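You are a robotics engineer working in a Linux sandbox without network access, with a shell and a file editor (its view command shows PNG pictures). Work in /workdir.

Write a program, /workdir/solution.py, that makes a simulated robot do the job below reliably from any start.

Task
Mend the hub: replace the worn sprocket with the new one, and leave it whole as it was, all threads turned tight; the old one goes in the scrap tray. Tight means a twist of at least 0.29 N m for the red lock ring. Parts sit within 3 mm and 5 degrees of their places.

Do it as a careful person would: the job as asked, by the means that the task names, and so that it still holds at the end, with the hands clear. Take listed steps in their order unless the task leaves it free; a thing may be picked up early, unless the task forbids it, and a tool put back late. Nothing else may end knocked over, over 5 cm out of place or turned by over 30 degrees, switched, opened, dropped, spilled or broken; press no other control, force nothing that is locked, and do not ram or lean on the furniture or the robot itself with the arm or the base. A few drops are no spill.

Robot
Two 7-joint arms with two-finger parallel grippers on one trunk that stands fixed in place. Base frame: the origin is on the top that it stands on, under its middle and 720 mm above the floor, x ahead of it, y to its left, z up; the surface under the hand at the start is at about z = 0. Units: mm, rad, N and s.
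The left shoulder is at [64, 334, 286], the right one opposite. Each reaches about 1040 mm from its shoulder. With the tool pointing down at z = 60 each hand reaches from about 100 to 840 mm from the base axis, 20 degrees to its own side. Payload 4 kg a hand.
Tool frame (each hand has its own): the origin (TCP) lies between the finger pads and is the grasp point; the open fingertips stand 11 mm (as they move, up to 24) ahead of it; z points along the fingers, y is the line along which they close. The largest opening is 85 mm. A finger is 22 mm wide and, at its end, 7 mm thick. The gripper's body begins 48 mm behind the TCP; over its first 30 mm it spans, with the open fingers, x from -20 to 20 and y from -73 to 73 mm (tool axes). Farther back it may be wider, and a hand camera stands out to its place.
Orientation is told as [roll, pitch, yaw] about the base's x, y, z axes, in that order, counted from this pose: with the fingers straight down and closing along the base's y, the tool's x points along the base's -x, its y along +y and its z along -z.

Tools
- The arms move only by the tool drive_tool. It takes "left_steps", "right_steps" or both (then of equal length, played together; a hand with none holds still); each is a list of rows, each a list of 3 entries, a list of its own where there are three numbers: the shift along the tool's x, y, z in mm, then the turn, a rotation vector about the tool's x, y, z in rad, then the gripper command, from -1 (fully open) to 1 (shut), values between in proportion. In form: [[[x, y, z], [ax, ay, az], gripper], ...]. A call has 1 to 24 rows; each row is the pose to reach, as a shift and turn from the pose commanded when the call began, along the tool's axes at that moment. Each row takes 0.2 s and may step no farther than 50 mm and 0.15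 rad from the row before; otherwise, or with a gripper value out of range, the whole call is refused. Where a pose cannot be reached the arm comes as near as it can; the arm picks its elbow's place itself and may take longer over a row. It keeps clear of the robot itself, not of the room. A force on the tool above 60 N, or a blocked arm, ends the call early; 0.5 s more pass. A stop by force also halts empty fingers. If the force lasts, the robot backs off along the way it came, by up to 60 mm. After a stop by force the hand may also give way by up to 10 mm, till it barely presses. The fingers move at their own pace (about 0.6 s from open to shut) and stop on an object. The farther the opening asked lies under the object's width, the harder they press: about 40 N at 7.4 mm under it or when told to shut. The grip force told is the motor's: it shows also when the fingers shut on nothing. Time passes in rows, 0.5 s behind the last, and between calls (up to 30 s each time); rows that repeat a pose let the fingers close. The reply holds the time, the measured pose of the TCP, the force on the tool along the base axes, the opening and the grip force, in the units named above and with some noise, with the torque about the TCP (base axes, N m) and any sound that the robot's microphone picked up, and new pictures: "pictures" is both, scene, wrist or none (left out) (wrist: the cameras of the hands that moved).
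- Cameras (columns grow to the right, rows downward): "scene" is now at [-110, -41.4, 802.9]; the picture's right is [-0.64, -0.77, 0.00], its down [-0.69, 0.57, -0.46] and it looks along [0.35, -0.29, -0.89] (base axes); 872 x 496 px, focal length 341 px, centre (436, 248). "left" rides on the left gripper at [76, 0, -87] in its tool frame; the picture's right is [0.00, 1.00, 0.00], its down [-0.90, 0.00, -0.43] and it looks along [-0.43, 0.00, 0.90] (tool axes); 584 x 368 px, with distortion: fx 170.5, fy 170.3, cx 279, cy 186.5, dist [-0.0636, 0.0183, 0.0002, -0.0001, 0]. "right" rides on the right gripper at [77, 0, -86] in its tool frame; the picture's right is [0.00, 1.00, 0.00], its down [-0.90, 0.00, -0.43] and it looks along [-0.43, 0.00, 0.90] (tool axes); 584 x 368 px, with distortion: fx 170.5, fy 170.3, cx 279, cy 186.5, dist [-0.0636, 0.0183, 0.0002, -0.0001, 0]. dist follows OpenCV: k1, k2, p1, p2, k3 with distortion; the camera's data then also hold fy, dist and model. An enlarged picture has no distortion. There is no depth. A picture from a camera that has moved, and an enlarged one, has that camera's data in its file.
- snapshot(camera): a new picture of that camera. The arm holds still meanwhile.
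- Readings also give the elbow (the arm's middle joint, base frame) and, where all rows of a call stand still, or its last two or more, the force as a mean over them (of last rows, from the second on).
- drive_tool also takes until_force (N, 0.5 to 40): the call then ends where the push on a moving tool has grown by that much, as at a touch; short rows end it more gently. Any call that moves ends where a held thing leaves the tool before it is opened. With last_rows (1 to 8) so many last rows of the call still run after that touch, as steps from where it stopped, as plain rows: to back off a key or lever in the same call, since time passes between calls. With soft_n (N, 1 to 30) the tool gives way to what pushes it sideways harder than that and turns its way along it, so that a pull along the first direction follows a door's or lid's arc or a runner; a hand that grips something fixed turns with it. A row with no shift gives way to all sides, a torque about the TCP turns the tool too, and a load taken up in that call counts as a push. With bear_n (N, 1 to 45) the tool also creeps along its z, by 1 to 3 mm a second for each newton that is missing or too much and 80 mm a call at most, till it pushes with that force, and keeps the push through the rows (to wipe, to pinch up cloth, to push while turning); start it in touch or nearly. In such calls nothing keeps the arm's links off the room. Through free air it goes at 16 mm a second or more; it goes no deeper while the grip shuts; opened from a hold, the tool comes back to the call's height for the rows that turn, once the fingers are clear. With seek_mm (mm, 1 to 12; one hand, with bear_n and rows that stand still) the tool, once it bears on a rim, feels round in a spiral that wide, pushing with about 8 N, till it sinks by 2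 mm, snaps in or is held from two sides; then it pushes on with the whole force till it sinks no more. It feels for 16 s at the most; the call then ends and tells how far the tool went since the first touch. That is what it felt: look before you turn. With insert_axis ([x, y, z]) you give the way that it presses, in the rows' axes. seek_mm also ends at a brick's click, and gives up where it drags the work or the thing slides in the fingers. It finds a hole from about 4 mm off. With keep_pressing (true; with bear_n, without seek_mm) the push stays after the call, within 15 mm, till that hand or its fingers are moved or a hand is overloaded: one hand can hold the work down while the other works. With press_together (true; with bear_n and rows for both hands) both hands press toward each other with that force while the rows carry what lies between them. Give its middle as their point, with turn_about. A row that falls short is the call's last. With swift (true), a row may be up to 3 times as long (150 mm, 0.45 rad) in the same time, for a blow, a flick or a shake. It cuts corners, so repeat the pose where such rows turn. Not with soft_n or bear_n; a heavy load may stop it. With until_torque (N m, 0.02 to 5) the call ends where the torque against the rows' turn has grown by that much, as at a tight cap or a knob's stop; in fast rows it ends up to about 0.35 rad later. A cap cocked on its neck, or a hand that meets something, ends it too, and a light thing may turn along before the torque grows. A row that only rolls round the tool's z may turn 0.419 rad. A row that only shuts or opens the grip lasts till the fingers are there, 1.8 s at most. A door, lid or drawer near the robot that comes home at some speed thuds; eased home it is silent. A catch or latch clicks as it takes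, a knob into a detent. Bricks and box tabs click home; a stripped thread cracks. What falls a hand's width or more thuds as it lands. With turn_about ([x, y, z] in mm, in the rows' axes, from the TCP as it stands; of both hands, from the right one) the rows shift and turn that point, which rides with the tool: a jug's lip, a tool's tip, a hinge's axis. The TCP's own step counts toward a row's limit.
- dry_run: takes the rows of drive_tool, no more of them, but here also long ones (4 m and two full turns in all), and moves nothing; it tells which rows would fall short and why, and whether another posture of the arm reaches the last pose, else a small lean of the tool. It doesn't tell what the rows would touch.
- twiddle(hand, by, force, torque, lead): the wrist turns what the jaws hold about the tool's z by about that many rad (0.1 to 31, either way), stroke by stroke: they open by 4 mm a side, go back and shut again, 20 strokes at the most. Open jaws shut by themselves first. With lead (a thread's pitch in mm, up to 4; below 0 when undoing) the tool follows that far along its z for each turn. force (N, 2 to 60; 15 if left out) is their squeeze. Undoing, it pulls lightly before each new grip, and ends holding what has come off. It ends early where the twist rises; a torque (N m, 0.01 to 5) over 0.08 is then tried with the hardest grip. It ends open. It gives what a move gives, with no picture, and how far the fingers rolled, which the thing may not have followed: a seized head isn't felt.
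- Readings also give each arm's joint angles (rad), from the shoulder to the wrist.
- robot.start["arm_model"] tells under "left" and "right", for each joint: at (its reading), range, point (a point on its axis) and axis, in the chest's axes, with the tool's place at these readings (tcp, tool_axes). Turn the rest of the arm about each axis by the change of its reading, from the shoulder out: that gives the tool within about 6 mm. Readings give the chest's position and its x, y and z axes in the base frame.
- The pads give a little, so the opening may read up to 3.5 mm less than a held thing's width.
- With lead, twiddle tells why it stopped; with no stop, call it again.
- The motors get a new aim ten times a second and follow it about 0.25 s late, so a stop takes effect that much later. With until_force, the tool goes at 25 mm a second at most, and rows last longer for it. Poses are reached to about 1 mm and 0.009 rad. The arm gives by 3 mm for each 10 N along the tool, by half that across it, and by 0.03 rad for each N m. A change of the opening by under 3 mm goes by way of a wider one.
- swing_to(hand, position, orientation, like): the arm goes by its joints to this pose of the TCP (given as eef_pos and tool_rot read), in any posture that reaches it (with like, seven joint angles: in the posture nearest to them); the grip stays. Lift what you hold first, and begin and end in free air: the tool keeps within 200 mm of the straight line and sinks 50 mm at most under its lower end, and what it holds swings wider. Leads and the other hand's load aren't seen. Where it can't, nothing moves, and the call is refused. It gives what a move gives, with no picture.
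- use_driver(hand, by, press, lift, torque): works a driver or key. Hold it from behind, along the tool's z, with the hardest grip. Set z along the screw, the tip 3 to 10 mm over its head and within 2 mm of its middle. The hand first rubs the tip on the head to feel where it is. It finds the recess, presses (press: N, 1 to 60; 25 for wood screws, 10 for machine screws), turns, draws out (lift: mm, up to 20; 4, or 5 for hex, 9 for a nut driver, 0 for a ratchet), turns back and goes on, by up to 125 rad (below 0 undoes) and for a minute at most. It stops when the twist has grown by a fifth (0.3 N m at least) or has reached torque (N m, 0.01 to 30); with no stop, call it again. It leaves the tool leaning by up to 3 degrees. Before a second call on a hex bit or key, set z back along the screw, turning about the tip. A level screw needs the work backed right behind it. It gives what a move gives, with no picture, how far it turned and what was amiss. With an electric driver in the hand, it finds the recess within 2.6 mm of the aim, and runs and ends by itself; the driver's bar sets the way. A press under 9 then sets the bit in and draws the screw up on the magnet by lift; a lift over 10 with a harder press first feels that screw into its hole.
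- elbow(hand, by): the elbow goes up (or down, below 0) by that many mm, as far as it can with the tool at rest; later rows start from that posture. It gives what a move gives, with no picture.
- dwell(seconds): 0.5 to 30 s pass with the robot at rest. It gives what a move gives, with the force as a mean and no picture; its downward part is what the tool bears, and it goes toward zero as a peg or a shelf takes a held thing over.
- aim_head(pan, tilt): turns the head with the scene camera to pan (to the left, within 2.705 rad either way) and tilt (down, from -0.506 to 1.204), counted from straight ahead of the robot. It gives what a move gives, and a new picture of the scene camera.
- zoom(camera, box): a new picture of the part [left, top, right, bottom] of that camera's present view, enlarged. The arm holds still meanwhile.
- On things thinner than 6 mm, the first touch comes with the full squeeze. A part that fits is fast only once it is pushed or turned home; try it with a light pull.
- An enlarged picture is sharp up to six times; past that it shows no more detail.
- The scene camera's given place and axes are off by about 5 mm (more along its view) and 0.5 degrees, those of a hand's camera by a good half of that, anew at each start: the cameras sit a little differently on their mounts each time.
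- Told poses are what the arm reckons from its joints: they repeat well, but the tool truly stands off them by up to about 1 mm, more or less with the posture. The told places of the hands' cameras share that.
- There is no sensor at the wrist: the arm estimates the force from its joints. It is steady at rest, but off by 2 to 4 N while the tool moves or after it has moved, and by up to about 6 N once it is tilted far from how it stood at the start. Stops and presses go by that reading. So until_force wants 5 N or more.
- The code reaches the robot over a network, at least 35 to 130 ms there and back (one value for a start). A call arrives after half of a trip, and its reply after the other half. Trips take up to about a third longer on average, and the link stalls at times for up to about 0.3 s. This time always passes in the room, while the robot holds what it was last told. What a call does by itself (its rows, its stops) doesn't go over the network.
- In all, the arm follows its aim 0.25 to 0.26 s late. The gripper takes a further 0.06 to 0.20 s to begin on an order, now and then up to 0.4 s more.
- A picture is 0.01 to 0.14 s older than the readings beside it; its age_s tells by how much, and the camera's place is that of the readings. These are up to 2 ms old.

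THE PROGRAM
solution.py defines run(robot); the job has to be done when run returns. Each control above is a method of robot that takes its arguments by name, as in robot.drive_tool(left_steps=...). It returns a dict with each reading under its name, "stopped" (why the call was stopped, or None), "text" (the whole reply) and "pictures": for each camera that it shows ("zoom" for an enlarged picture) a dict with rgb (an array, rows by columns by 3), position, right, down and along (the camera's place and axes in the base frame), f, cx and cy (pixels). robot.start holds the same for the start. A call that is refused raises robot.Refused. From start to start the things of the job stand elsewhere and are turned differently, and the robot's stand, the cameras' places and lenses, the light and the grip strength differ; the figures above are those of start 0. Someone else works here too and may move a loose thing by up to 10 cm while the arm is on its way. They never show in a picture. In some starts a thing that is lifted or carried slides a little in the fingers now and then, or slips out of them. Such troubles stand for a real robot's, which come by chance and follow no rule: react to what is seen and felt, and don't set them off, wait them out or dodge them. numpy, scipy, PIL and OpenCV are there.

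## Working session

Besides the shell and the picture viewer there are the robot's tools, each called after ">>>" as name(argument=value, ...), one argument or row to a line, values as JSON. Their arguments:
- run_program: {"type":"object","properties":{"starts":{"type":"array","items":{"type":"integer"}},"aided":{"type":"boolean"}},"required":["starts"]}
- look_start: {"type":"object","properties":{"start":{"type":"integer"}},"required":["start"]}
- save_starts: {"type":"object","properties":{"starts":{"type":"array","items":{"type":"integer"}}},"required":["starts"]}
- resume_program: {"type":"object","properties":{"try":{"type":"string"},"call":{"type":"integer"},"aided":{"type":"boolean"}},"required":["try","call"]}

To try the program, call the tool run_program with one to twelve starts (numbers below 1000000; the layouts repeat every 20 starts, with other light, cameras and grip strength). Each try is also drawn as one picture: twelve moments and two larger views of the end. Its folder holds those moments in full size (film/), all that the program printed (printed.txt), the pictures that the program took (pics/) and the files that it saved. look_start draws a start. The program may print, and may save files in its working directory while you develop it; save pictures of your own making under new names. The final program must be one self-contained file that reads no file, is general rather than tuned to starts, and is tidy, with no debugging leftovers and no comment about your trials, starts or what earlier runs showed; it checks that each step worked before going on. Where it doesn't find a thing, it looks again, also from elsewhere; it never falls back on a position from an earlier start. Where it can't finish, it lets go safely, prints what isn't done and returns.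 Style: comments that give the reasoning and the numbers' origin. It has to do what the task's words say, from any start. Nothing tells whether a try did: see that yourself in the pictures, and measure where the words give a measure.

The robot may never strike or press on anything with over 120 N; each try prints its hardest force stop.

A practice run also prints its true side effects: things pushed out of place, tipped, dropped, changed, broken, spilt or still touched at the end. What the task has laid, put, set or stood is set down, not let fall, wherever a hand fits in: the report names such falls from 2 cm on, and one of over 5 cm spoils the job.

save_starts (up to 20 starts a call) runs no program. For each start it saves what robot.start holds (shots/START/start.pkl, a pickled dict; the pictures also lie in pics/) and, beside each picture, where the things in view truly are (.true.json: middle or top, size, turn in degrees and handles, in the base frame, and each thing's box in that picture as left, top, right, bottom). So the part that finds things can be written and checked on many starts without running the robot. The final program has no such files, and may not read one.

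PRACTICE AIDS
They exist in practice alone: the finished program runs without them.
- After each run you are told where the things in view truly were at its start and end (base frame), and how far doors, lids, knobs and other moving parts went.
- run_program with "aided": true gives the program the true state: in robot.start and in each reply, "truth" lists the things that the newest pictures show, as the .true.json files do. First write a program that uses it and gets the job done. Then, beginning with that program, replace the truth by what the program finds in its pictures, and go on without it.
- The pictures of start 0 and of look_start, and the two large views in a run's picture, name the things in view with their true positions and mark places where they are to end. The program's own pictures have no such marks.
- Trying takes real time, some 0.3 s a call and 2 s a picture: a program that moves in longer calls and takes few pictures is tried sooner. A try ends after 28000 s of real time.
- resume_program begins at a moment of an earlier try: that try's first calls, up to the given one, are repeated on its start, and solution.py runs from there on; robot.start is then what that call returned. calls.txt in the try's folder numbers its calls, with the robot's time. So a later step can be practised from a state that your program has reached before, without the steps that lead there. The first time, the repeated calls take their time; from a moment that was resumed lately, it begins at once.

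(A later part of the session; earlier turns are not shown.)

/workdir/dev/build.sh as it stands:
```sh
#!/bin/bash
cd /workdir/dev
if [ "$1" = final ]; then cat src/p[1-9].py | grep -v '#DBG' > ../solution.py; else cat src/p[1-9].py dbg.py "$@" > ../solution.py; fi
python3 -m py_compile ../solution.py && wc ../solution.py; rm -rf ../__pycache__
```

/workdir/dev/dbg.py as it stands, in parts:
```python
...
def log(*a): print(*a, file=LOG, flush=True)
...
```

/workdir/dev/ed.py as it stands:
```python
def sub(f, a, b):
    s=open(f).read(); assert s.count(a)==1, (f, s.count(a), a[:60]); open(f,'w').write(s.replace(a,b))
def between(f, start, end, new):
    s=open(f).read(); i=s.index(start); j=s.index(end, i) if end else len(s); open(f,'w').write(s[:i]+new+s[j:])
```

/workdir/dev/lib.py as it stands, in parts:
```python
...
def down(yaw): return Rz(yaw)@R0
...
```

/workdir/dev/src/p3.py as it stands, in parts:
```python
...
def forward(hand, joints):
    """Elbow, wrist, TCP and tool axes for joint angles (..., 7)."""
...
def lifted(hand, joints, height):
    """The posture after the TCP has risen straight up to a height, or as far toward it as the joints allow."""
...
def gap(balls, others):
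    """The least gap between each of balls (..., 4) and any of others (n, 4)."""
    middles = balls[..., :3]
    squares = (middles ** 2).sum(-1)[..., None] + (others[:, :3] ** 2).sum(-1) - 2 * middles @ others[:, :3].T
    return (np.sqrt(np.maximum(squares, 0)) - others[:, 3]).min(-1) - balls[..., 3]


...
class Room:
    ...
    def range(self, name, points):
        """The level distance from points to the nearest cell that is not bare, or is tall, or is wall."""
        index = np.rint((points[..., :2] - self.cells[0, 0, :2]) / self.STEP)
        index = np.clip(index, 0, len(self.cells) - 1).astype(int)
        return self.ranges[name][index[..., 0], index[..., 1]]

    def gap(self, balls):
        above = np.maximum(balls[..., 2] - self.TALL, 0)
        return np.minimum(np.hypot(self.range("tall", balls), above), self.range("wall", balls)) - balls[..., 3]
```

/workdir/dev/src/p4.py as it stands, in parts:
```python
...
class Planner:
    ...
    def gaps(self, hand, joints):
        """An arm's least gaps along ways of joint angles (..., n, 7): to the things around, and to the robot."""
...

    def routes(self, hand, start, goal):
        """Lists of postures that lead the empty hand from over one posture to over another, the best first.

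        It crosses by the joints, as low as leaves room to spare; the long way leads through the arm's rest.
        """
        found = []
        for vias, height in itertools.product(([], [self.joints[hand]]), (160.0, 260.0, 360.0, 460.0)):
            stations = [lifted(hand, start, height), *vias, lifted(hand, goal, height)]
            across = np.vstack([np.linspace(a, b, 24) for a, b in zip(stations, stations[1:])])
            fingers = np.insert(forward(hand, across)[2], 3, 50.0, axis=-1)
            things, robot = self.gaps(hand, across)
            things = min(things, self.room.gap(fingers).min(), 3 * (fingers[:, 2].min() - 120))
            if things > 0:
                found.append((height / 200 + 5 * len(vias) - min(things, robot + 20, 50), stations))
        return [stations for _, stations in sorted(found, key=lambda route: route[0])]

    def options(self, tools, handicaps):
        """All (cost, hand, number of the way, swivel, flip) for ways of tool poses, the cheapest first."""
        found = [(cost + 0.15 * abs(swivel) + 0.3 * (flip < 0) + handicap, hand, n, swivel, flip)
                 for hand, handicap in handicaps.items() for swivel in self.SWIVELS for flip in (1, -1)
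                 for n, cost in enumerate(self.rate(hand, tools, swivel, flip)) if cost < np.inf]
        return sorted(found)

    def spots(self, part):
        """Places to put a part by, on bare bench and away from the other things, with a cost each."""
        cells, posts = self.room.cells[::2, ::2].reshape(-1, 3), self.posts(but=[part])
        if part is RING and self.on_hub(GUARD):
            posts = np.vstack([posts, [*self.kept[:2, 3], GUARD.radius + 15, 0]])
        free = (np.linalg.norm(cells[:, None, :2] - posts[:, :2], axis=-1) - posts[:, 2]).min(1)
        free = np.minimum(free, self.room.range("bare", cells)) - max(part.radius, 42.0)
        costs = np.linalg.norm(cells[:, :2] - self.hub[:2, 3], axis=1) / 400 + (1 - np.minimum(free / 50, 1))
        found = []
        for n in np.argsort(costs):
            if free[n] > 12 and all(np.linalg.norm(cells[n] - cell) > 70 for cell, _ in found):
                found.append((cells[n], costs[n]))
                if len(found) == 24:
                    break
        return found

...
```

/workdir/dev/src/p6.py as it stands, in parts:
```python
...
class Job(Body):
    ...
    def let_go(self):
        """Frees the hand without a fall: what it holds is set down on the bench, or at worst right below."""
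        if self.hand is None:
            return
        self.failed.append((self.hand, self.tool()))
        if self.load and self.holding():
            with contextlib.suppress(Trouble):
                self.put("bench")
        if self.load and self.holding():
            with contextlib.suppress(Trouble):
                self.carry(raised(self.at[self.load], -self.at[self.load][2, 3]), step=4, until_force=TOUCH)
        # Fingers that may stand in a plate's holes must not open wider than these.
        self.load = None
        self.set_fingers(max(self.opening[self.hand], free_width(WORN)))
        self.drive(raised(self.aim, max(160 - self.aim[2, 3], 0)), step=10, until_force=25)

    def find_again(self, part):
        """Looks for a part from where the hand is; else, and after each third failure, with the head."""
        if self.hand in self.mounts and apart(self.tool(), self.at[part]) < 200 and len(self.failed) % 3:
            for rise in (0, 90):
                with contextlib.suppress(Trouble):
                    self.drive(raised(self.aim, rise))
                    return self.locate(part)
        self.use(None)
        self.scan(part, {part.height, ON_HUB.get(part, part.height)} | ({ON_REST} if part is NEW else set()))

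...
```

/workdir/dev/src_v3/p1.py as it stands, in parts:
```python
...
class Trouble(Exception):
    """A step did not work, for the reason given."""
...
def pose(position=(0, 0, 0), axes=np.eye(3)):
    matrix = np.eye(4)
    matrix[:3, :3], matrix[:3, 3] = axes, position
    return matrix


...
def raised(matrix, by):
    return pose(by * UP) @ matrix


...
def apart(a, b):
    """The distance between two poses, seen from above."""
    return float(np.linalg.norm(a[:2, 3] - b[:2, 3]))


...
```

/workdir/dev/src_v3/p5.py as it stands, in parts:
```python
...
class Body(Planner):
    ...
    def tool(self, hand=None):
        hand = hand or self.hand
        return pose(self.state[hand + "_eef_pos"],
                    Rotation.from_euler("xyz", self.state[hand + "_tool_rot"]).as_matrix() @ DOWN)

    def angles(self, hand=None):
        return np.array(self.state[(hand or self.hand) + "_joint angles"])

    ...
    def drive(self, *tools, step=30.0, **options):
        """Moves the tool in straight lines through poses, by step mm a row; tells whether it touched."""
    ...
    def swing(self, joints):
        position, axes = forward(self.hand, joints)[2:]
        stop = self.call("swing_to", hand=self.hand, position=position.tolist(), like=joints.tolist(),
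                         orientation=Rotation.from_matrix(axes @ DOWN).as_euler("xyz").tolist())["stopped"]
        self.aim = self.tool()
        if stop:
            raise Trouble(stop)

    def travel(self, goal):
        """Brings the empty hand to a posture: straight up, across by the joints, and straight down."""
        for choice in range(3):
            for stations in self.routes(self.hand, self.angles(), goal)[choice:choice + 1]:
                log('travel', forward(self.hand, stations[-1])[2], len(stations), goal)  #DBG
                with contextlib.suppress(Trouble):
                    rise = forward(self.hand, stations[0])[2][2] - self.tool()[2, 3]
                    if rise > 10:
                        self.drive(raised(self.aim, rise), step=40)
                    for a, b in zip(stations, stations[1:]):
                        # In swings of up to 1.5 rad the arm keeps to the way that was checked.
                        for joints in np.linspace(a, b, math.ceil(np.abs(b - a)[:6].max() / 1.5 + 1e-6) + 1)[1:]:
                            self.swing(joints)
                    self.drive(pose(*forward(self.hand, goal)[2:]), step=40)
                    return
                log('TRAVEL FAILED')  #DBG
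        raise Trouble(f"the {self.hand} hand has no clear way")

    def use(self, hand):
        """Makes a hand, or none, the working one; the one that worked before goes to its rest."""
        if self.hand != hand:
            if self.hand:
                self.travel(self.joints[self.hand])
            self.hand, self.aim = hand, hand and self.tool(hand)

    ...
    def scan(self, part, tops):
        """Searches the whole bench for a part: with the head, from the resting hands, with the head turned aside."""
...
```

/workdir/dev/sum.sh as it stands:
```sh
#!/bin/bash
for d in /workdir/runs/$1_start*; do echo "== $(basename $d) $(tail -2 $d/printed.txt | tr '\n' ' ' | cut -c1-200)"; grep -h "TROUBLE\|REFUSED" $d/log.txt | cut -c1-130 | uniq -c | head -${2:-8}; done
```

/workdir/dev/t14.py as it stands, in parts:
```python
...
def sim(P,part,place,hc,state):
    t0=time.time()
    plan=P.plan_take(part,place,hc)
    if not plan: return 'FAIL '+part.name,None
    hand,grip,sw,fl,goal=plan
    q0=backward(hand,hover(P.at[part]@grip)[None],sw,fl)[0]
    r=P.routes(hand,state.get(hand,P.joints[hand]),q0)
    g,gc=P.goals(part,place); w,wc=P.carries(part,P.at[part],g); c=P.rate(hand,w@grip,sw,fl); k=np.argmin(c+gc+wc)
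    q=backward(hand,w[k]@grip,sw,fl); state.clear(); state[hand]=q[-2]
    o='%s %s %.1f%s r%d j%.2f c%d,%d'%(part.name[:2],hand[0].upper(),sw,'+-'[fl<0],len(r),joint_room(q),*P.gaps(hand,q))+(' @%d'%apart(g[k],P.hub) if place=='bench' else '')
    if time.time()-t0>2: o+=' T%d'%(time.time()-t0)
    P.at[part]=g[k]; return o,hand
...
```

```bash
cd /workdir/dev; cat > /tmp/e.py <<'EOF'
from ed import *
between('src/p4.py', '    def routes(', '    def options(', '''    def route(self, hand, start, goal, tried):
        """The kind of the best route for the empty hand from over one posture to over another, and its postures.

        It crosses by the joints, as low as leaves room to spare, and is as unlike the tried kinds as may be.
        Detours lead through the arm's rest or ahead of its shoulder. A hand under the mast cannot rise first.
        """
        found, detours = [], ([], [self.joints[hand]], [np.array([0, 0, 0, 1.4, 0, math.pi - 1.4, start[6]])])
        for kind in itertools.product(range(3), (True, False), (160.0, 260.0, 360.0, 460.0)):
            detour, rise, height = kind
            stations = [lifted(hand, start, height * rise), *detours[detour], lifted(hand, goal, height)]
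            across = np.vstack([np.linspace(a, b, 24) for a, b in zip(stations, stations[1:])])
            fingers = np.insert(forward(hand, across)[2], 3, 50.0, axis=-1)
            things, robot = self.gaps(hand, across)
            things = min(things, self.room.gap(fingers).min(), 3 * (fingers[:, 2].min() - (120 if rise else 100)))
            if things > 0 and kind not in tried:
                likeness = sum(mine == its for other in tried for mine, its in zip(kind, other))
                cost = height / 200 + 5 * detour + 40 * (not rise) + 30 * likeness - min(things, robot + 20, 50)
                found.append((cost, kind, stations))
        if not found or len(tried) == 8:
            raise Trouble(f"the {hand} hand has no clear way")
        return min(found)[1:]

''')
sub('src/p4.py', '''        costs = np.linalg.norm(cells[:, :2] - self.hub[:2, 3], axis=1) / 400 + (1 - np.minimum(free / 50, 1))
''', '''        costs = np.linalg.norm(cells[:, :2] - self.hub[:2, 3], axis=1) / 400 + (1 - np.minimum(free / 50, 1))
        # Next to the mast the hands have little room to fetch a part back, least of all one that has slipped.
        costs += 2 * np.maximum(1 - np.linalg.norm(cells[:, :2], axis=1) / 300, 0)
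''')
between('src/p5.py', '    def travel(', '    def use(', '''    def travel(self, goal):
        """Brings the empty hand to a posture: straight up, across by the joints, and straight down."""
        tried = []
        while True:
            kind, stations = self.route(self.hand, self.angles(), goal, tried)
            log('travel', forward(self.hand, stations[-1])[2], kind, goal)  #DBG
            with contextlib.suppress(Trouble):
                rise = forward(self.hand, stations[0])[2][2] - self.tool()[2, 3]
                if rise > 10:
                    self.drive(raised(self.aim, rise), step=40)
                for a, b in zip(stations, stations[1:]):
                    # In swings of up to 1.5 rad the arm keeps to the way that was checked.
                    for joints in np.linspace(a, b, math.ceil(np.abs(b - a)[:6].max() / 1.5 + 1e-6) + 1)[1:]:
                        self.swing(joints)
                self.drive(pose(*forward(self.hand, goal)[2:]), step=40)
                return
            log('TRAVEL FAILED')  #DBG
            tried.append(kind)

''')
sub('src/p6.py', '''        self.use(None)
        self.scan(part, {part.height''', '''        with contextlib.suppress(Trouble):
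            self.use(None)
        self.scan(part, {part.height''')
sub('t14.py', "r=P.routes(hand,state.get(hand,P.joints[hand]),q0)", "r=P.route(hand,state.get(hand,P.joints[hand]),q0,[])[0]")
sub('t14.py', "r%d j%.2f c%d,%d'%(part.name[:2],hand[0].upper(),sw,'+-'[fl<0],len(r),", "r%s j%.2f c%d,%d'%(part.name[:2],hand[0].upper(),sw,'+-'[fl<0],'%d%d%d'%(r[0],r[1],r[2]//100),")
sub('t14.py', "' @%d'%apart(g[k],P.hub)", "' @%d/%d'%(apart(g[k],P.hub),np.linalg.norm(g[k][:2,3]))")
EOF
PYTHONPATH=. python3 /tmp/e.py && ./build.sh && time python3 t14.py 2>&1 | cut -c1-250; grep -B3 -A6 "TRAVEL FAILED" ../runs/024_start243/log.txt ../runs/024_start265/log.txt | cut -c1-260
```

```text
 1364  9633 73452 ../solution.py
20 l 0.00 | lo L 0.0+ r011 j0.61 c41,138 @216/487 T3 | ch L 0.0+ r013 j0.53 c63,176 @251/447 | wo R -0.5+ r011 j0.39 c55,149 | ne R 0.0+ r011 j0.38 c79,84 | ch L 0.0+ r011 j0.53 c63,176 | lo L 0.0+ r013 j0.69 c41,140
21 l 0.00 | lo L 0.0+ r011 j0.45 c79,262 @192/610 | ch L 0.0+ r011 j0.40 c79,262 @277/840 | wo L 0.0+ r012 j0.36 c55,83 | ne L 0.0+ r012 j0.42 c83,272 | ch L 0.0+ r011 j0.43 c79,262 | lo L 0.0+ r011 j0.45 c79,262
22 l 0.00 | lo L 0.0+ r011 j0.45 c71,94 @489/572 T3 | ch L 0.0+ r013 j0.57 c55,148 @302/427 | wo L 0.0+ r013 j0.38 c46,92 | ne L -0.5+ r012 j0.32 c58,126 | ch L 0.0+ r013 j0.57 c55,148 | lo L 0.0+ r013 j0.45 c71,94
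23 r 0.00 | lo R 0.0+ r011 j0.59 c40,74 @226/440 T3 | ch L -0.5+ r011 j0.38 c79,152 @342/496 T2 | wo L -0.5+ r011 j0.42 c55,36 | ne L 0.0+ r111 j0.37 c47,156 | ch L -0.5+ r011 j0.40 c79,152 | lo L 0.0+ r013 j0.32 c40,92
24 l 0.00 | lo L 0.0+ r011 j0.16 c47,128 @529/656 T3 | ch L 0.0- r013 j0.21 c77,81 @354/468 | wo L 0.0+ r113 j0.45 c50,75 | ne R -0.5+ r012 j0.32 c83,89 | ch L 0.0- r013 j0.21 c77,81 | lo L 0.5+ r013 j0.16 c57,128
25 l 0.74 | lo L 0.0+ r011 j0.08 c68,118 @503/960 T3 | ch L -0.5+ r011 j0.45 c69,170 @426/891 | wo R -1.0+ r013 j0.26 c55,33 | ne L -0.5+ r011 j0.42 c75,168 | ch L -0.5+ r013 j0.42 c69,169 | lo L 0.0+ r011 j0.09 c69,136
26 l 0.00 | lo L 0.0+ r011 j0.45 c80,262 @192/610 | ch L 0.0+ r011 j0.42 c79,274 @297/898 | wo L 0.0+ r012 j0.36 c55,84 | ne L -0.5+ r011 j0.42 c83,235 | ch L 0.0+ r012 j0.42 c79,271 | lo L 0.0+ r011 j0.45 c80,262
27 l 0.00 | lo L 0.0+ r011 j0.52 c109,228 @215/662 | ch L 0.0+ r011 j0.32 c79,247 @213/488 | wo L -0.5+ r011 j0.64 c47,177 | ne L 0.0+ r011 j0.75 c83,271 | ch L 0.0+ r011 j0.32 c79,248 | lo L 0.0+ r011 j0.52 c109,224
28 l 0.00 | lo L 0.0+ r011 j0.56 c41,132 @207/470 T3 | ch L 0.0+ r013 j0.51 c63,175 @247/427 | wo L -0.5+ r012 j0.46 c49,80 | ne L -0.5+ r011 j0.41 c83,116 | ch L 0.0+ r011 j0.51 c63,175 | lo L 0.0+ r013 j0.56 c41,135
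29 l 0.00 | lo L 0.0+ r011 j0.45 c123,207 @251/715 | ch L 0.0+ r011 j0.39 c79,273 @223/521 | wo L -0.5+ r011 j0.63 c48,163 | ne L 0.0+ r011 j0.68 c83,273 | ch L 0.0+ r011 j0.39 c79,273 | lo L 0.0+ r011 j0.45 c123,207
30 l 0.00 | lo L 0.0+ r011 j0.42 c134,244 @228/742 | ch L 0.0+ r011 j0.37 c79,279 @223/572 | wo L 0.0+ r012 j0.29 c53,52 | ne L 0.0+ r111 j0.35 c83,269 | ch L 0.0+ r011 j0.37 c79,278 | lo L 0.0+ r011 j0.42 c134,244
31 l 0.00 | lo L 0.0+ r011 j0.54 c83,255 @191/608 | ch L 0.0+ r011 j0.36 c79,268 @279/847 | wo L 0.0+ r012 j0.46 c55,57 | ne L 0.0+ r111 j0.61 c83,116 | ch L 0.0+ r011 j0.47 c79,115 | lo L 0.0+ r011 j0.54 c83,255
32 l 0.00 | lo L 0.0+ r011 j0.46 c71,86 @484/554 T3 | ch L 0.0+ r013 j0.43 c58,157 @296/407 | wo L 0.5+ r011 j0.33 c41,50 | ne L -0.5+ r012 j0.35 c55,107 | ch L 0.0+ r013 j0.43 c58,157 | lo L 0.0+ r013 j0.46 c71,86
33 l 0.00 | lo L 0.0+ r011 j0.41 c95,256 @192/655 | ch L 0.0+ r011 j0.38 c79,272 @293/861 | wo R 0.0+ r012 j0.52 c55,101 | ne L 0.5+ r012 j0.48 c83,201 | ch L 0.0+ r011 j0.38 c79,270 | lo L 0.0+ r011 j0.41 c95,256
34 l 0.00 | lo L 0.0+ r011 j0.62 c31,135 @192/440 T3 | ch L 0.0+ r013 j0.42 c76,183 @423/538 | wo L 0.5+ r012 j0.25 c40,83 | ne L 0.0+ r012 j0.39 c74,181 | ch L 0.0+ r013 j0.42 c76,183 | lo L 0.0+ r013 j0.62 c31,138
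35 l 0.00 | lo L 0.0+ r011 j0.60 c105,46 @195/196 T3 | ch L 0.0+ r011 j0.35 c77,57 @487/588 T2 | wo R -0.5+ r011 j0.38 c54,148 | ne R 0.0+ r111 j0.38 c50,123 | ch L 0.0+ r011 j0.35 c77,57 | lo L 0.0+ r011 j0.60 c105,46
36 l 0.00 | lo L 0.0+ r011 j0.53 c83,257 @192/626 | ch L 0.0+ r011 j0.49 c76,151 @293/885 | wo L 0.0+ r011 j0.51 c55,75 | ne L -0.5+ r111 j0.49 c83,224 | ch L 0.0+ r011 j0.61 c76,141 | lo L 0.0+ r011 j0.53 c83,257
37 l 0.12 | lo L 0.0+ r011 j0.25 c74,263 @266/831 T3 | ch L 0.0+ r011 j0.46 c79,282 @219/648 | wo L 0.0+ r011 j0.27 c55,229 | ne L 0.0+ r011 j0.36 c83,281 | ch L 0.0+ r011 j0.46 c79,281 | lo L 0.0+ r011 j0.43 c60,262
38 l 0.00 | lo L 0.0+ r011 j0.29 c102,91 @452/556 T3 | ch L 0.0+ r012 j0.39 c61,132 @270/412 | wo L 0.5+ r011 j0.30 c33,59 | ne L -0.5+ r012 j0.40 c71,55 | ch L 0.0+ r011 j0.39 c61,132 | lo L 0.0+ r012 j0.29 c87,117
39 l 0.00 | lo L 0.0+ r011 j0.48 c41,130 @193/420 T3 | ch L 0.0+ r013 j0.57 c55,174 @443/590 | wo R -0.5+ r011 j0.29 c50,128 | ne R -0.5+ r014 j0.34 c62,113 | ch L 0.0+ r011 j0.57 c55,174 | lo L 0.0+ r013 j0.48 c41,133
../runs/024_start243/log.txt-   #130 201.7 drive 2 r [270.0, -189.1, 161.0] [0.0, 0.594, -0.346] F [-3.5, 0.8, -0.7] Tz -0.44 w 79.5 0.0   
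../runs/024_start243/log.txt-   #131 204.4 swing 0 r [291.9, -201.8, 480.3] [0.002, -0.002, -0.005] F [0.0, 0.7, -0.6] Tz -0.1 w 79.5 0.0 [-0.1  -0.09 -0.51  1.38 -0.05  1.84  2.72]  
../runs/024_start243/log.txt-REFUSED swing_to it found no way there; nothing moved
../runs/024_start243/log.txt:TRAVEL FAILED
../runs/024_start243/log.txt-travel [314.4  152.57 160.  ] 3 [ 1.37  0.64  0.    1.59  0.66  0.93 -1.83]
../runs/024_start243/log.txt-   #132 205.2 swing 0 r [291.9, -201.6, 480.2] [0.002, 0.0, -0.004] F [-0.3, 0.8, -0.4] Tz -0.07 w 79.5 0.0 [-0.1  -0.09 -0.51  1.37 -0.05  1.84  2.71]  
../runs/024_start243/log.txt-   #133 219.0 swing 0 r [314.3, 152.3, 159.5] [0.002, 0.525, 3.098] F [2.3, 0.4, 2.0] Tz -0.09 w 79.5 0.1 [ 1.38  0.64  0.01  1.6   0.66  0.93 -1.82]  
../runs/024_start243/log.txt-   #134 219.8 drive 1 r [314.3, 152.6, 160.5] [0.002, 0.525, 3.098] F [1.9, 0.2, 2.0] Tz -0.08 w 79.5 0.0   
../runs/024_start243/log.txt-   #135 220.7 drive 2 r [314.3, 152.5, 160.3] [0.002, 0.525, 3.098] F [1.7, 0.2, 2.2] Tz -0.1 w 79.5 0.2   
../runs/024_start243/log.txt-   #136 zoom right
--
../runs/024_start265/log.txt-travel [270.97 327.8  460.  ] 3 [ 0.91  0.96 -1.    1.36  1.36  1.09 -1.38]
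../runs/024_start265/log.txt-   #101 194.7 drive 8 r [243.7, 298.0, 459.1] [0.187, -0.49, 0.405] F [1.6, -0.4, -0.1] Tz 0.11 w 85.2 0.0   
../runs/024_start265/log.txt-REFUSED swing_to it found no way there; nothing moved
../runs/024_start265/log.txt:TRAVEL FAILED
../runs/024_start265/log.txt-travel [270.97 327.8  360.  ] 3 [ 0.91  0.96 -1.    1.36  1.36  1.09 -1.38]
../runs/024_start265/log.txt-   #102 198.9 swing 0 r [380.2, 337.1, 814.4] [-1.737, -0.274, 2.564] F [2.7, -6.0, -1.1] Tz 0.71 w 85.2 0.1 [ 1.2   0.34 -0.08  0.97 -1.83 -0.33  0.08]  
../runs/024_start265/log.txt-   #103 202.7 swing 0 r [202.4, 279.7, 727.4] [0.948, 1.234, -0.499] F [0.8, -5.0, -1.2] Tz -0.1 w 85.2 0.1 [ 1.    0.12 -0.07  1.18 -0.94  0.75  1.2 ]  
../runs/024_start265/log.txt-   #104 206.6 swing 0 r [226.5, -129.0, 480.4] [-0.002, -0.002, 0.002] F [-0.5, 1.0, 0.1] Tz 0.1 w 85.2 0.1 [ 0.84 -0.1  -0.03  1.4  -0.    1.85  2.27]  
../runs/024_start265/log.txt-   #105 216.6 swing 0 r [271.0, 327.5, 359.7] [0.001, 0.524, -2.353] F [1.1, -1.8, 1.0] Tz 0.16 w 85.2 0.0 [ 1.03  0.75 -0.91  0.94  1.    1.35 -0.96]  
../runs/024_start265/log.txt-   #106 218.2 drive 5 r [270.4, 328.8, 159.9] [0.002, 0.525, -2.352] F [0.8, -1.8, 0.8] Tz 0.14 w 85.2 0.1   
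real	1m52.896s
user	1m41.292s
sys	0m11.222s
```

```bash
cd /workdir/dev; ls ../runs | grep ^025 | tr '\n' ' '; ./sum.sh 025 3 | cut -c1-220; ./build.sh drop.py
```

```text
025_start21 025_start22 025_start23 025_start24 025_start25 025_start26 025_start27 025_start30 025_start31 025_start35 025_start36 025_start38 == 025_start21 The hub is mended; its lock ring bore a twist of 0.76 N m. time 525 
      5 TROUBLE the held thing left the tool
== 025_start22 Stopped: no hand gets at the lock ring. Not done: screw the lock ring on tight. time 466 
      3 TROUBLE the held thing left the tool
      1 TROUBLE stopped in row 9 (left hand): the held thing left the tool; the commanded pose is now the measured one
      6 TROUBLE no hand gets at the lock ring
== 025_start23 Stopped: no hand gets at the lock ring. Not done: bring the lock ring to the bench; bring the chain guard to the bench; bring the worn sprocket to the tray; bring the new sprocket to the hub; bring th
      1 TROUBLE the held thing left the tool
      6 TROUBLE no hand gets at the lock ring
== 025_start24 The hub is mended; its lock ring bore a twist of 0.77 N m. time 812 
      2 TROUBLE the held thing left the tool
      1 TROUBLE stopped in row 13 (right hand): the held thing left the tool; the commanded pose is now the measured one
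      1 TROUBLE the fingers missed the worn sprocket
== 025_start25 The hub is mended; its lock ring bore a twist of 0.79 N m. time 637 
      5 TROUBLE the held thing left the tool
      1 TROUBLE the lock ring cannot be brought to the hub in this grip
== 025_start26                                    ^^^^^^^^^^^^^^^^^^^^^^^^^^^^^^ RuntimeError: watchdog 
      3 TROUBLE the held thing left the tool
      1 TROUBLE the lock ring does not lie right at the hub
      1 TROUBLE the lock ring does not go tight on its seat
== 025_start27 The hub is mended; its lock ring bore a twist of 0.75 N m. time 675 
      2 TROUBLE the held thing left the tool
      1 TROUBLE stopped in row 9 (right hand): the held thing left the tool; the commanded pose is now the measured one
      1 TROUBLE stopped in row 9 (left hand): the held thing left the tool; the commanded pose is now the measured one
== 025_start30 The hub is mended; its lock ring bore a twist of 0.72 N m. time 560 
      2 TROUBLE the held thing left the tool
      1 TROUBLE the arm falls short of a pose
      2 TROUBLE the lock ring is not in sight
== 025_start31 Stopped: the left hand has no clear way. Not done: bring the worn sprocket to the tray; bring the new sprocket to the hub; bring the chain guard to the hub; screw the lock ring on tight. time 271 
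      2 TROUBLE the held thing left the tool
      1 TROUBLE the arm falls short of a pose
      2 TROUBLE the left hand has no clear way
== 025_start35 The hub is mended; its lock ring bore a twist of 0.71 N m. time 527 
      3 TROUBLE the held thing left the tool
== 025_start36 The hub is mended; its lock ring bore a twist of 0.74 N m. time 668 
      1 TROUBLE the held thing left the tool
      1 TROUBLE stopped in row 8 (left hand): the held thing left the tool; the commanded pose is now the measured one
      1 TROUBLE the held thing left the tool
== 025_start38 The hub is mended; its lock ring bore a twist of 0.81 N m. time 572 
      2 TROUBLE the held thing left the tool
      1 TROUBLE stopped in row 4 (left hand): the held thing left the tool; the commanded pose is now the measured one
      2 TROUBLE the held thing left the tool
 1390  9754 74654 ../solution.py
```

>>> run_program(
  starts=[21,22,23,24,25,26,27,30,31,35,36,38],
)

```text
start 21: the program ran to its end; ended at 184 s after 115 calls; force stops 0; side effects: none; picture: runs/029_start21/film.png
truly, at the start (base frame, mm): new sprocket middle [789.0, 250.0, 21.0], turned -158.0 degrees; black chain guard middle [600.0, 140.0, 67.0], turned 180.0 degrees; red lock ring middle [600.0, 140.0, 79.0], turned 180.0 degrees; worn sprocket middle [600.0, 140.0, 60.0], turned 180.0 degrees; scrap tray top [370.0, 110.0, 4.0], turned 180.0 degrees; leaflet middle [564.0, -268.0, 133.0], turned -169.0 degrees; scrap tray middle [370.0, 110.0, 13.0], turned 180.0 degrees
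truly, at the end (base frame, mm): new sprocket middle [789.0, 250.0, 21.0], turned -158.0 degrees; black chain guard middle [744.0, 93.0, 6.0], turned 163.0 degrees; red lock ring middle [531.0, 322.0, 8.0], turned -104.0 degrees; worn sprocket middle [600.0, 140.0, 60.0], turned -180.0 degrees; scrap tray top [370.0, 110.0, 4.0], turned 180.0 degrees
DROP lock ring [574. 330.  28.]
trouble at 112 s: the held thing left the tool
DROP chain guard [623. 125. 107.]
trouble at 147 s: the held thing left the tool
trouble at 152 s: no hand gets at the chain guard
trouble at 161 s: no hand gets at the chain guard
trouble at 178 s: no hand gets at the chain guard
trouble at 178 s: no hand gets at the chain guard
trouble at 178 s: no hand gets at the chain guard
trouble at 178 s: no hand gets at the chain guard
Stopped: no hand gets at the chain guard. Not done: bring the chain guard to the bench; bring the worn sprocket to the tray; bring the new sprocket to the hub; bring the chain guard to the hub; screw the lock ring on tight.
time 178

start 22: the program ran to its end; ended at 575 s after 318 calls; force stops 0; side effects: none; picture: runs/029_start22/film.png
truly, at the start (base frame, mm): new sprocket middle [190.0, 85.0, 21.0], turned -77.0 degrees; black chain guard middle [210.0, -150.0, 67.0], turned -90.0 degrees; red lock ring middle [210.0, -150.0, 79.0], turned -90.0 degrees; worn sprocket middle [210.0, -150.0, 60.0], turned -90.0 degrees; scrap tray top [240.0, -380.0, 4.0], turned -90.0 degrees; leaflet middle [598.0, -260.0, 133.0], turned -74.0 degrees; scrap tray middle [240.0, -380.0, 13.0], turned -90.0 degrees
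truly, at the end (base frame, mm): new sprocket middle [210.0, -150.0, 60.0], turned -90.0 degrees; black chain guard middle [210.0, -150.0, 67.0], turned -90.0 degrees; red lock ring middle [210.0, -150.0, 79.0], turned -33.0 degrees; worn sprocket middle [243.0, -377.0, 6.0], turned -20.0 degrees; scrap tray top [240.0, -380.0, 4.0], turned -90.0 degrees
DROP lock ring [389. 122.  54.]
trouble at 121 s: the held thing left the tool
DROP chain guard [241.  19.  92.]
trouble at 158 s: the held thing left the tool
DROP new sprocket [ 206. -130.  102.]
trouble at 278 s: the held thing left the tool
trouble at 400 s: stopped in row 12 (left hand): the held thing left the tool; the commanded pose is now the measured one
trouble at 432 s: stopped in row 9 (left hand): the held thing left the tool; the commanded pose is now the measured one
The hub is mended; its lock ring bore a twist of 0.71 N m.
time 574

start 23: the program ran to its end; ended at 611 s after 365 calls; force stops 0; side effects: none; picture: runs/029_start23/film.png
truly, at the start (base frame, mm): new sprocket middle [341.0, 149.0, 21.0], turned -63.0 degrees; black chain guard middle [210.0, 50.0, 67.0], turned -90.0 degrees; red lock ring middle [210.0, 50.0, 79.0], turned -90.0 degrees; worn sprocket middle [210.0, 50.0, 60.0], turned -90.0 degrees; scrap tray top [240.0, -180.0, 4.0], turned -90.0 degrees; sprocket rest middle [341.0, 149.0, 10.0], turned -63.0 degrees; leaflet middle [616.0, -10.0, 133.0], turned -77.0 degrees; scrap tray middle [240.0, -180.0, 13.0], turned -90.0 degrees
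truly, at the end (base frame, mm): new sprocket middle [210.0, 50.0, 60.0], turned -30.0 degrees; black chain guard middle [210.0, 50.0, 67.0], turned -90.0 degrees; red lock ring middle [210.0, 50.0, 79.0], turned -6.0 degrees; worn sprocket middle [238.0, -177.0, 6.0], turned -141.0 degrees; scrap tray top [240.0, -180.0, 4.0], turned -90.0 degrees
DROP lock ring [269.  34. 114.]
trouble at 103 s: the held thing left the tool
DROP chain guard [209.  50. 102.]
trouble at 161 s: the held thing left the tool
trouble at 238 s: stopped in row 9 (right hand): the held thing left the tool; the commanded pose is now the measured one
DROP lock ring [426.  -3.  48.]
trouble at 373 s: the held thing left the tool
trouble at 398 s: stopped in row 9 (right hand): the held thing left the tool; the commanded pose is now the measured one
trouble at 426 s: stopped in row 12 (right hand): the held thing left the tool; the commanded pose is now the measured one
The hub is mended; its lock ring bore a twist of 0.71 N m.
time 611

start 24: the program ran to its end; ended at 784 s after 450 calls; force stops 0; side effects: none; picture: runs/029_start24/film.png
truly, at the start (base frame, mm): new sprocket middle [347.0, 142.0, 21.0], turned -93.0 degrees; black chain guard middle [260.0, 0.0, 67.0], turned -90.0 degrees; red lock ring middle [260.0, 0.0, 79.0], turned -90.0 degrees; worn sprocket middle [260.0, 0.0, 60.0], turned -90.0 degrees; scrap tray top [290.0, -230.0, 4.0], turned -90.0 degrees; leaflet middle [552.0, 122.0, 133.0], turned -93.0 degrees; sprocket rest middle [347.0, 142.0, 10.0], turned -93.0 degrees; scrap tray middle [290.0, -230.0, 13.0], turned -90.0 degrees
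truly, at the end (base frame, mm): new sprocket middle [260.0, 0.0, 60.0], turned -31.0 degrees; black chain guard middle [260.0, 0.0, 67.0], turned -150.0 degrees; red lock ring middle [301.0, 211.0, 18.0], turned -4.0 degrees; worn sprocket middle [294.0, -241.0, 6.0], turned 100.0 degrees; scrap tray top [291.0, -238.0, 4.0], turned -89.0 degrees
DROP chain guard [277. 181.  75.]
trouble at 160 s: the held thing left the tool
DROP worn sprocket [266. -41. 101.]
trouble at 253 s: the held thing left the tool
trouble at 302 s: the right hand has no clear way
trouble at 324 s: the worn sprocket is not in sight
trouble at 378 s: the fingers came down on top of the worn sprocket
DROP new sprocket [283.  40. 102.]
trouble at 504 s: the held thing left the tool
DROP chain guard [292. 332.  49.]
trouble at 590 s: the held thing left the tool
trouble at 684 s: the lock ring has been moved
DROP lock ring [302. 205.  57.]
trouble at 711 s: the held thing left the tool
trouble at 718 s: no hand gets at the lock ring
trouble at 738 s: no hand gets at the lock ring
trouble at 738 s: no hand gets at the lock ring
trouble at 765 s: the lock ring has been moved
trouble at 769 s: no hand gets at the lock ring
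Stopped: no hand gets at the lock ring. Not done: screw the lock ring on tight.
time 784

start 25: the program ran to its end; ended at 666 s after 388 calls; force stops 0; side effects: none; picture: runs/029_start25/film.png
truly, at the start (base frame, mm): new sprocket middle [374.0, 547.0, 21.0], turned -156.0 degrees; black chain guard middle [290.0, 347.0, 67.0], turned -135.0 degrees; red lock ring middle [290.0, 347.0, 79.0], turned -135.0 degrees; worn sprocket middle [290.0, 347.0, 60.0], turned -135.0 degrees; scrap tray top [148.0, 163.0, 4.0], turned -135.0 degrees; sprocket rest middle [374.0, 547.0, 10.0], turned -156.0 degrees; leaflet middle [539.0, 255.0, 133.0], turned -134.0 degrees; scrap tray middle [148.0, 163.0, 13.0], turned -135.0 degrees
truly, at the end (base frame, mm): new sprocket middle [290.0, 347.0, 60.0], turned 105.0 degrees; black chain guard middle [290.0, 346.0, 67.0], turned -135.0 degrees; red lock ring middle [290.0, 347.0, 79.0], turned -101.0 degrees; worn sprocket middle [152.0, 185.0, 6.0], turned -107.0 degrees; scrap tray top [149.0, 164.0, 4.0], turned -135.0 degrees
DROP chain guard [330. 388. 107.]
trouble at 137 s: the held thing left the tool
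DROP worn sprocket [172. 196.  43.]
trouble at 265 s: the held thing left the tool
trouble at 290 s: stopped in row 2 (right hand): the held thing left the tool; the commanded pose is now the measured one
DROP new sprocket [335. 456. 103.]
trouble at 333 s: the held thing left the tool
DROP chain guard [563. 624.  49.]
trouble at 392 s: the held thing left the tool
DROP lock ring [380. 557.  57.]
trouble at 458 s: the held thing left the tool
trouble at 476 s: the lock ring has been moved
trouble at 491 s: the lock ring cannot be brought to the hub in this grip
The hub is mended; its lock ring bore a twist of 0.83 N m.
time 666

start 26: the program ran to its end; ended at 746 s after 430 calls; force stops 0; side effects: none; picture: runs/029_start26/film.png
truly, at the start (base frame, mm): new sprocket middle [842.0, 30.0, 21.0], turned 164.0 degrees; black chain guard middle [600.0, 140.0, 67.0], turned 180.0 degrees; red lock ring middle [600.0, 140.0, 79.0], turned 180.0 degrees; worn sprocket middle [600.0, 140.0, 60.0], turned 180.0 degrees; scrap tray top [370.0, 110.0, 4.0], turned 180.0 degrees; leaflet middle [680.0, -265.0, 133.0], turned -169.0 degrees; scrap tray middle [370.0, 110.0, 13.0], turned 180.0 degrees
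truly, at the end (base frame, mm): new sprocket middle [600.0, 140.0, 60.0], turned -180.0 degrees; black chain guard middle [600.0, 140.0, 67.0], turned -180.0 degrees; red lock ring middle [600.0, 140.0, 79.0], turned 24.0 degrees; worn sprocket middle [363.0, 106.0, 6.0], turned 161.0 degrees; scrap tray top [364.0, 109.0, 4.0], turned -180.0 degrees
DROP lock ring [521. 313.  33.]
trouble at 121 s: the held thing left the tool
DROP worn sprocket [559. 132. 102.]
trouble at 177 s: the held thing left the tool
trouble at 222 s: stopped in row 11 (left hand): the held thing left the tool; the commanded pose is now the measured one
DROP lock ring [565. 218. 114.]
trouble at 406 s: the held thing left the tool
trouble at 595 s: the lock ring was upside down
The hub is mended; its lock ring bore a twist of 0.71 N m.
time 746

start 27: the program ran to its end; ended at 657 s after 363 calls; force stops 0; side effects: none; picture: runs/029_start27/film.png
truly, at the start (base frame, mm): new sprocket middle [729.0, 106.0, 21.0], turned 160.0 degrees; black chain guard middle [500.0, 90.0, 67.0], turned 180.0 degrees; red lock ring middle [500.0, 90.0, 79.0], turned 180.0 degrees; worn sprocket middle [500.0, 90.0, 60.0], turned 180.0 degrees; scrap tray top [270.0, 60.0, 4.0], turned 180.0 degrees; leaflet middle [548.0, -189.0, 133.0], turned -169.0 degrees; scrap tray middle [270.0, 60.0, 13.0], turned 180.0 degrees
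truly, at the end (base frame, mm): new sprocket middle [500.0, 89.0, 60.0], turned 120.0 degrees; black chain guard middle [500.0, 90.0, 67.0], turned 180.0 degrees; red lock ring middle [500.0, 90.0, 79.0], turned -120.0 degrees; worn sprocket middle [267.0, 62.0, 6.0], turned -100.0 degrees; scrap tray top [270.0, 60.0, 4.0], turned 180.0 degrees
trouble at 99 s: stopped in row 3 (left hand): the held thing left the tool; the commanded pose is now the measured one
DROP lock ring [601. 280.  45.]
trouble at 143 s: the held thing left the tool
DROP chain guard [418. 245. 107.]
trouble at 178 s: the held thing left the tool
trouble at 207 s: stopped in row 23 (left hand): the held thing left the tool; the commanded pose is now the measured one
DROP chain guard [416. 242.  87.]
trouble at 374 s: the held thing left the tool
trouble at 428 s: stopped in row 18 (right hand): the held thing left the tool; the commanded pose is now the measured one
DROP lock ring [559. 203.  99.]
trouble at 516 s: the held thing left the tool
The hub is mended; its lock ring bore a twist of 0.66 N m.
time 657

start 30: the program ran to its end; ended at 518 s after 299 calls; force stops 0; side effects: none; picture: runs/029_start30/film.png
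truly, at the start (base frame, mm): new sprocket middle [801.0, 177.0, 21.0], turned 148.0 degrees; black chain guard middle [550.0, 140.0, 67.0], turned -180.0 degrees; red lock ring middle [550.0, 140.0, 79.0], turned -180.0 degrees; worn sprocket middle [550.0, 140.0, 60.0], turned -180.0 degrees; scrap tray top [320.0, 110.0, 4.0], turned -180.0 degrees; scrap tray middle [320.0, 110.0, 13.0], turned -180.0 degrees; leaflet middle [677.0, -246.0, 133.0], turned 161.0 degrees
truly, at the end (base frame, mm): new sprocket middle [550.0, 140.0, 60.0], turned -180.0 degrees; black chain guard middle [550.0, 140.0, 67.0], turned -180.0 degrees; red lock ring middle [550.0, 140.0, 79.0], turned -122.0 degrees; worn sprocket middle [323.0, 112.0, 6.0], turned 120.0 degrees; scrap tray top [320.0, 110.0, 4.0], turned 180.0 degrees
DROP lock ring [652. 341.  38.]
trouble at 122 s: the held thing left the tool
DROP chain guard [488. 268. 106.]
trouble at 160 s: the held thing left the tool
DROP worn sprocket [550. 144.  88.]
trouble at 228 s: the held thing left the tool
DROP lock ring [567. 177. 114.]
trouble at 365 s: the held thing left the tool
The hub is mended; its lock ring bore a twist of 0.73 N m.
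time 518

start 31: the program ran to its end; ended at 533 s after 307 calls; force stops 0; side effects: none; picture: runs/029_start31/film.png
truly, at the start (base frame, mm): new sprocket middle [773.0, 43.0, 21.0], turned -151.0 degrees; black chain guard middle [600.0, 90.0, 67.0], turned -180.0 degrees; red lock ring middle [600.0, 90.0, 79.0], turned -180.0 degrees; worn sprocket middle [600.0, 90.0, 60.0], turned -180.0 degrees; scrap tray top [370.0, 60.0, 4.0], turned -180.0 degrees; leaflet middle [556.0, -303.0, 133.0], turned -172.0 degrees; scrap tray middle [370.0, 60.0, 13.0], turned -180.0 degrees
truly, at the end (base frame, mm): new sprocket middle [600.0, 90.0, 60.0], turned -120.0 degrees; black chain guard middle [600.0, 90.0, 67.0], turned 180.0 degrees; red lock ring middle [600.0, 90.0, 79.0], turned -114.0 degrees; worn sprocket middle [374.0, 62.0, 6.0], turned 140.0 degrees; scrap tray top [370.0, 60.0, 4.0], turned -180.0 degrees
DROP lock ring [549. 275.  41.]
trouble at 122 s: the held thing left the tool
trouble at 186 s: the arm falls short of a pose
DROP worn sprocket [600.  91. 101.]
DROP new sprocket [632.  82. 103.]
trouble at 267 s: the held thing left the tool
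trouble at 357 s: the lock ring has been moved
DROP lock ring [560. 200.  90.]
trouble at 387 s: the held thing left the tool
The hub is mended; its lock ring bore a twist of 0.65 N m.
time 533

start 35: the program ran to its end; ended at 445 s after 273 calls; force stops 0; side effects: none; picture: runs/029_start35/film.png
truly, at the start (base frame, mm): new sprocket middle [332.0, 159.0, 21.0], turned -77.0 degrees; black chain guard middle [260.0, -100.0, 67.0], turned -90.0 degrees; red lock ring middle [260.0, -100.0, 79.0], turned -90.0 degrees; worn sprocket middle [260.0, -100.0, 60.0], turned -90.0 degrees; scrap tray top [290.0, -330.0, 4.0], turned -90.0 degrees; leaflet middle [599.0, -163.0, 133.0], turned -85.0 degrees; scrap tray middle [290.0, -330.0, 13.0], turned -90.0 degrees; sprocket rest middle [332.0, 159.0, 10.0], turned -77.0 degrees
truly, at the end (base frame, mm): new sprocket middle [260.0, -100.0, 60.0], turned -90.0 degrees; black chain guard middle [260.0, -100.0, 67.0], turned -90.0 degrees; red lock ring middle [260.0, -100.0, 79.0], turned -24.0 degrees; worn sprocket middle [290.0, -328.0, 6.0], turned -100.0 degrees; scrap tray top [290.0, -330.0, 4.0], turned -90.0 degrees
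DROP lock ring [ 124. -165.   74.]
trouble at 112 s: the held thing left the tool
DROP chain guard [260. -99. 103.]
trouble at 139 s: the held thing left the tool
DROP chain guard [300. 290.  49.]
trouble at 272 s: the held thing left the tool
The hub is mended; its lock ring bore a twist of 0.76 N m.
time 444

start 36: the program ran to its end; ended at 551 s after 340 calls; force stops 0; side effects: none; picture: runs/029_start36/film.png
truly, at the start (base frame, mm): new sprocket middle [802.0, -28.0, 21.0], turned 164.0 degrees; black chain guard middle [600.0, 90.0, 67.0], turned 180.0 degrees; red lock ring middle [600.0, 90.0, 79.0], turned 180.0 degrees; worn sprocket middle [600.0, 90.0, 60.0], turned 180.0 degrees; scrap tray top [370.0, 60.0, 4.0], turned 180.0 degrees; leaflet middle [704.0, -285.0, 133.0], turned 173.0 degrees; scrap tray middle [370.0, 60.0, 13.0], turned 180.0 degrees
truly, at the end (base frame, mm): new sprocket middle [600.0, 90.0, 60.0], turned 180.0 degrees; black chain guard middle [600.0, 90.0, 67.0], turned 180.0 degrees; red lock ring middle [600.0, 90.0, 79.0], turned -124.0 degrees; worn sprocket middle [369.0, 62.0, 6.0], turned 140.0 degrees; scrap tray top [370.0, 60.0, 4.0], turned 180.0 degrees
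DROP lock ring [595. 105. 114.]
trouble at 114 s: the held thing left the tool
DROP chain guard [758. 218.  80.]
trouble at 182 s: the held thing left the tool
trouble at 214 s: the worn sprocket is not seen in the fingers
DROP chain guard [759. 215.  80.]
trouble at 307 s: the held thing left the tool
trouble at 343 s: stopped in row 8 (left hand): the held thing left the tool; the commanded pose is now the measured one
DROP lock ring [589. 122. 114.]
trouble at 401 s: the held thing left the tool
The hub is mended; its lock ring bore a twist of 0.75 N m.
time 551

start 38: the program ran to its end; ended at 662 s after 397 calls; force stops 0; side effects: none; picture: runs/029_start38/film.png
truly, at the start (base frame, mm): new sprocket middle [147.0, 125.0, 21.0], turned -103.0 degrees; black chain guard middle [210.0, -50.0, 67.0], turned -90.0 degrees; red lock ring middle [210.0, -50.0, 79.0], turned -90.0 degrees; worn sprocket middle [210.0, -50.0, 60.0], turned -90.0 degrees; scrap tray top [240.0, -280.0, 4.0], turned -90.0 degrees; leaflet middle [546.0, -120.0, 133.0], turned -104.0 degrees; scrap tray middle [240.0, -280.0, 13.0], turned -90.0 degrees
truly, at the end (base frame, mm): new sprocket middle [210.0, -50.0, 60.0], turned -90.0 degrees; black chain guard middle [210.0, -50.0, 67.0], turned -90.0 degrees; red lock ring middle [210.0, -50.0, 79.0], turned -18.0 degrees; worn sprocket middle [239.0, -278.0, 6.0], turned -80.0 degrees; scrap tray top [240.0, -280.0, 4.0], turned -90.0 degrees
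DROP lock ring [220. -34. 114.]
trouble at 116 s: the held thing left the tool
trouble at 147 s: stopped in row 17 (left hand): the held thing left the tool; the commanded pose is now the measured one
DROP chain guard [284. 174.  49.]
trouble at 187 s: the held thing left the tool
DROP worn sprocket [211. -51.  78.]
trouble at 262 s: the held thing left the tool
trouble at 310 s: stopped in row 1 (left hand): the held thing left the tool; the commanded pose is now the measured one
trouble at 348 s: the chain guard has been moved
DROP chain guard [225. 104. 107.]
trouble at 381 s: the held thing left the tool
trouble at 436 s: the right camera's views of the chain guard disagree
DROP lock ring [210. -50.  91.]
trouble at 498 s: the held thing left the tool
The hub is mended; its lock ring bore a twist of 0.69 N m.
time 662
```

```bash
cd /workdir/runs; grep -n "DROP chain" -A60 029_start21/log.txt | cut -c1-210 | head -90; ls 029_start21/pics | tail -5
```

```text
125:DROP chain guard [622.5 125.4 107. ] yaw 1.7 tilt [-0.1  0.1]
126-   #83 144.4 drive 2 l [607.4, 149.7, 121.6] [0.0, 0.536, 2.127] F [-1.8, -1.4, 1.6] Tz 0.16 w 83.1 0.1   
127-   #85 147.3 drive 2 l [607.1, 149.3, 121.6] [0.002, 0.536, 2.127] F [-1.4, -1.3, 1.4] Tz 0.23 w 0.0 23.6   
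128-TROUBLE the held thing left the tool
129-   #86 148.8 drive 2 l [607.1, 149.2, 121.5] [0.002, 0.536, 2.127] F [-1.4, -1.5, 1.2] Tz 0.21 w 79.2 0.0   
130-   #87 151.0 drive 4 l [607.4, 149.3, 160.2] [0.002, 0.538, 2.126] F [-1.2, -2.1, 0.5] Tz -0.07 w 79.2 0.1   
131-   #88 151.8 drive 1 l [607.4, 149.5, 159.7] [0.002, 0.536, 2.127] F [-1.2, -2.4, 0.9] Tz 0.03 w 79.2 0.0   
132-   #89 zoom left
133-  fit chain guard [618.4 139.2 106.9] yaw 57.1 tilt [ 1.2 -3.7] share 0.14 rival 0.19
134-   #90 snapshot left
135-   #91 zoom left
136-  fit chain guard [745.4  92.2  10.7] yaw 43.3 tilt [ 1.7 -0.3] share 0.87 rival 0.46
137-measure left chain guard [746.2  91.9   9. ] yaw 43.3 tilt [0. 0.] 
138-TROUBLE no hand gets at the chain guard
139-   #92 159.4 drive 2 l [607.4, 149.5, 159.8] [0.002, 0.538, 2.128] F [-1.6, -2.2, 0.9] Tz 0.11 w 79.2 0.1   
140-   #93 160.2 drive 1 l [607.4, 149.5, 159.8] [0.002, 0.538, 2.128] F [-1.6, -2.5, 0.9] Tz 0.12 w 79.2 0.1   
141-   #94 161.0 drive 1 l [607.4, 149.5, 159.8] [0.002, 0.538, 2.128] F [-1.6, -2.6, 0.8] Tz 0.12 w 79.2 0.1   
142-   #95 zoom left
143-  fit chain guard [745.4  92.1  10.7] yaw -16.8 tilt [ 1.7 -0.3] share 0.88 rival 0.45
144-measure left chain guard [746.2  91.9   9. ] yaw -16.8 tilt [0. 0.] 
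145-TROUBLE no hand gets at the chain guard
146-   #96 162.3 drive 2 l [607.4, 149.5, 159.8] [0.002, 0.538, 2.128] F [-1.5, -2.8, 1.1] Tz 0.06 w 79.2 0.0   
147-   #97 163.1 drive 1 l [607.4, 149.5, 159.8] [0.002, 0.538, 2.128] F [-1.5, -2.6, 0.8] Tz 0.08 w 79.2 0.0   
148-travel [314.21 366.74 480.3 ] (0, True, 160.0) [ 0.26 -0.12  0.33  1.41  0.04  1.84 -3.06]
149-   #98 176.9 swing 0 l [314.3, 366.8, 480.4] [0.002, -0.007, -0.005] F [-0.3, -2.1, -0.2] Tz -0.05 w 79.2 0.1 [ 0.24 -0.13  0.32  1.42  0.04  1.84 -3.05]  
150-   #99 177.7 drive 1 l [314.3, 366.8, 480.1] [0.002, -0.007, 0.004] F [-0.3, -1.8, 0.0] Tz 0.02 w 79.2 0.0   
151-   #100 snapshot scene
152-   #101 zoom scene
153-  fit chain guard [836.5 262.5 -15.7] yaw 21.8 tilt [1.6 0.3] share 0.00 rival 0.95
154-   #102 zoom scene
155-  fit chain guard [664.5 151.5  -7.9] yaw 0.3 tilt [-0.4 -0.7] share 0.32 rival 0.82
156-   #103 zoom scene
157-  fit chain guard [735.9  90.9  19.4] yaw 43.3 tilt [ 1.8 -0.5] share 0.80 rival 0.45
158-measure scene chain guard [746.6  92.    9. ] yaw 43.3 tilt [0. 0.] 
159-TROUBLE no hand gets at the chain guard
160-   #104 snapshot scene
161-   #105 zoom scene
162-  fit chain guard [833.8 261.5 -13.5] yaw 21.8 tilt [1.7 0.3] share 0.00 rival 0.95
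163-   #106 zoom scene
164-  fit chain guard [664.9 151.6  -8.3] yaw 0.2 tilt [-0.6 -0.6] share 0.33 rival 0.82
165-   #107 zoom scene
166-  fit chain guard [736.   90.9  19.3] yaw 43.4 tilt [ 1.8 -0.5] share 0.80 rival 0.43
167-measure scene chain guard [746.7  92.    9. ] yaw 43.4 tilt [0. 0.] 
168-TROUBLE no hand gets at the chain guard
169-   #108 snapshot scene
170-   #109 zoom scene
171-  fit chain guard [823.7 259.8  -4.9] yaw 21.8 tilt [2.  1.1] share 0.00 rival 0.96
172-   #110 zoom scene
173-  fit chain guard [664.1 151.5  -7.4] yaw 0.2 tilt [-0.4 -0.6] share 0.33 rival 0.82
174-   #111 zoom scene
175-  fit chain guard [735.8  90.9  19.5] yaw 43.4 tilt [ 1.8 -0.5] share 0.79 rival 0.40
176-measure scene chain guard [746.6  92.    9. ] yaw 43.4 tilt [0. 0.] 
177-TROUBLE no hand gets at the chain guard
178-   #112 snapshot scene
179-   #113 zoom scene
180-  fit chain guard [825.3 259.9  -6.3] yaw 21.7 tilt [1.9 1.1] share 0.00 rival 0.96
181-   #114 zoom scene
182-  fit chain guard [664.2 151.5  -7.7] yaw 0.1 tilt [-0.5 -0.6] share 0.34 rival 0.81
183-   #115 zoom scene
184-  fit chain guard [735.9  90.9  19.4] yaw 43.4 tilt [ 1.8 -0.5] share 0.79 rival 0.41
185-measure scene chain guard [746.6  92.    9. ] yaw 43.4 tilt [0. 0.] 
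136_zoom.png
137_zoom.json
137_zoom.png
138_zoom.json
138_zoom.png
```

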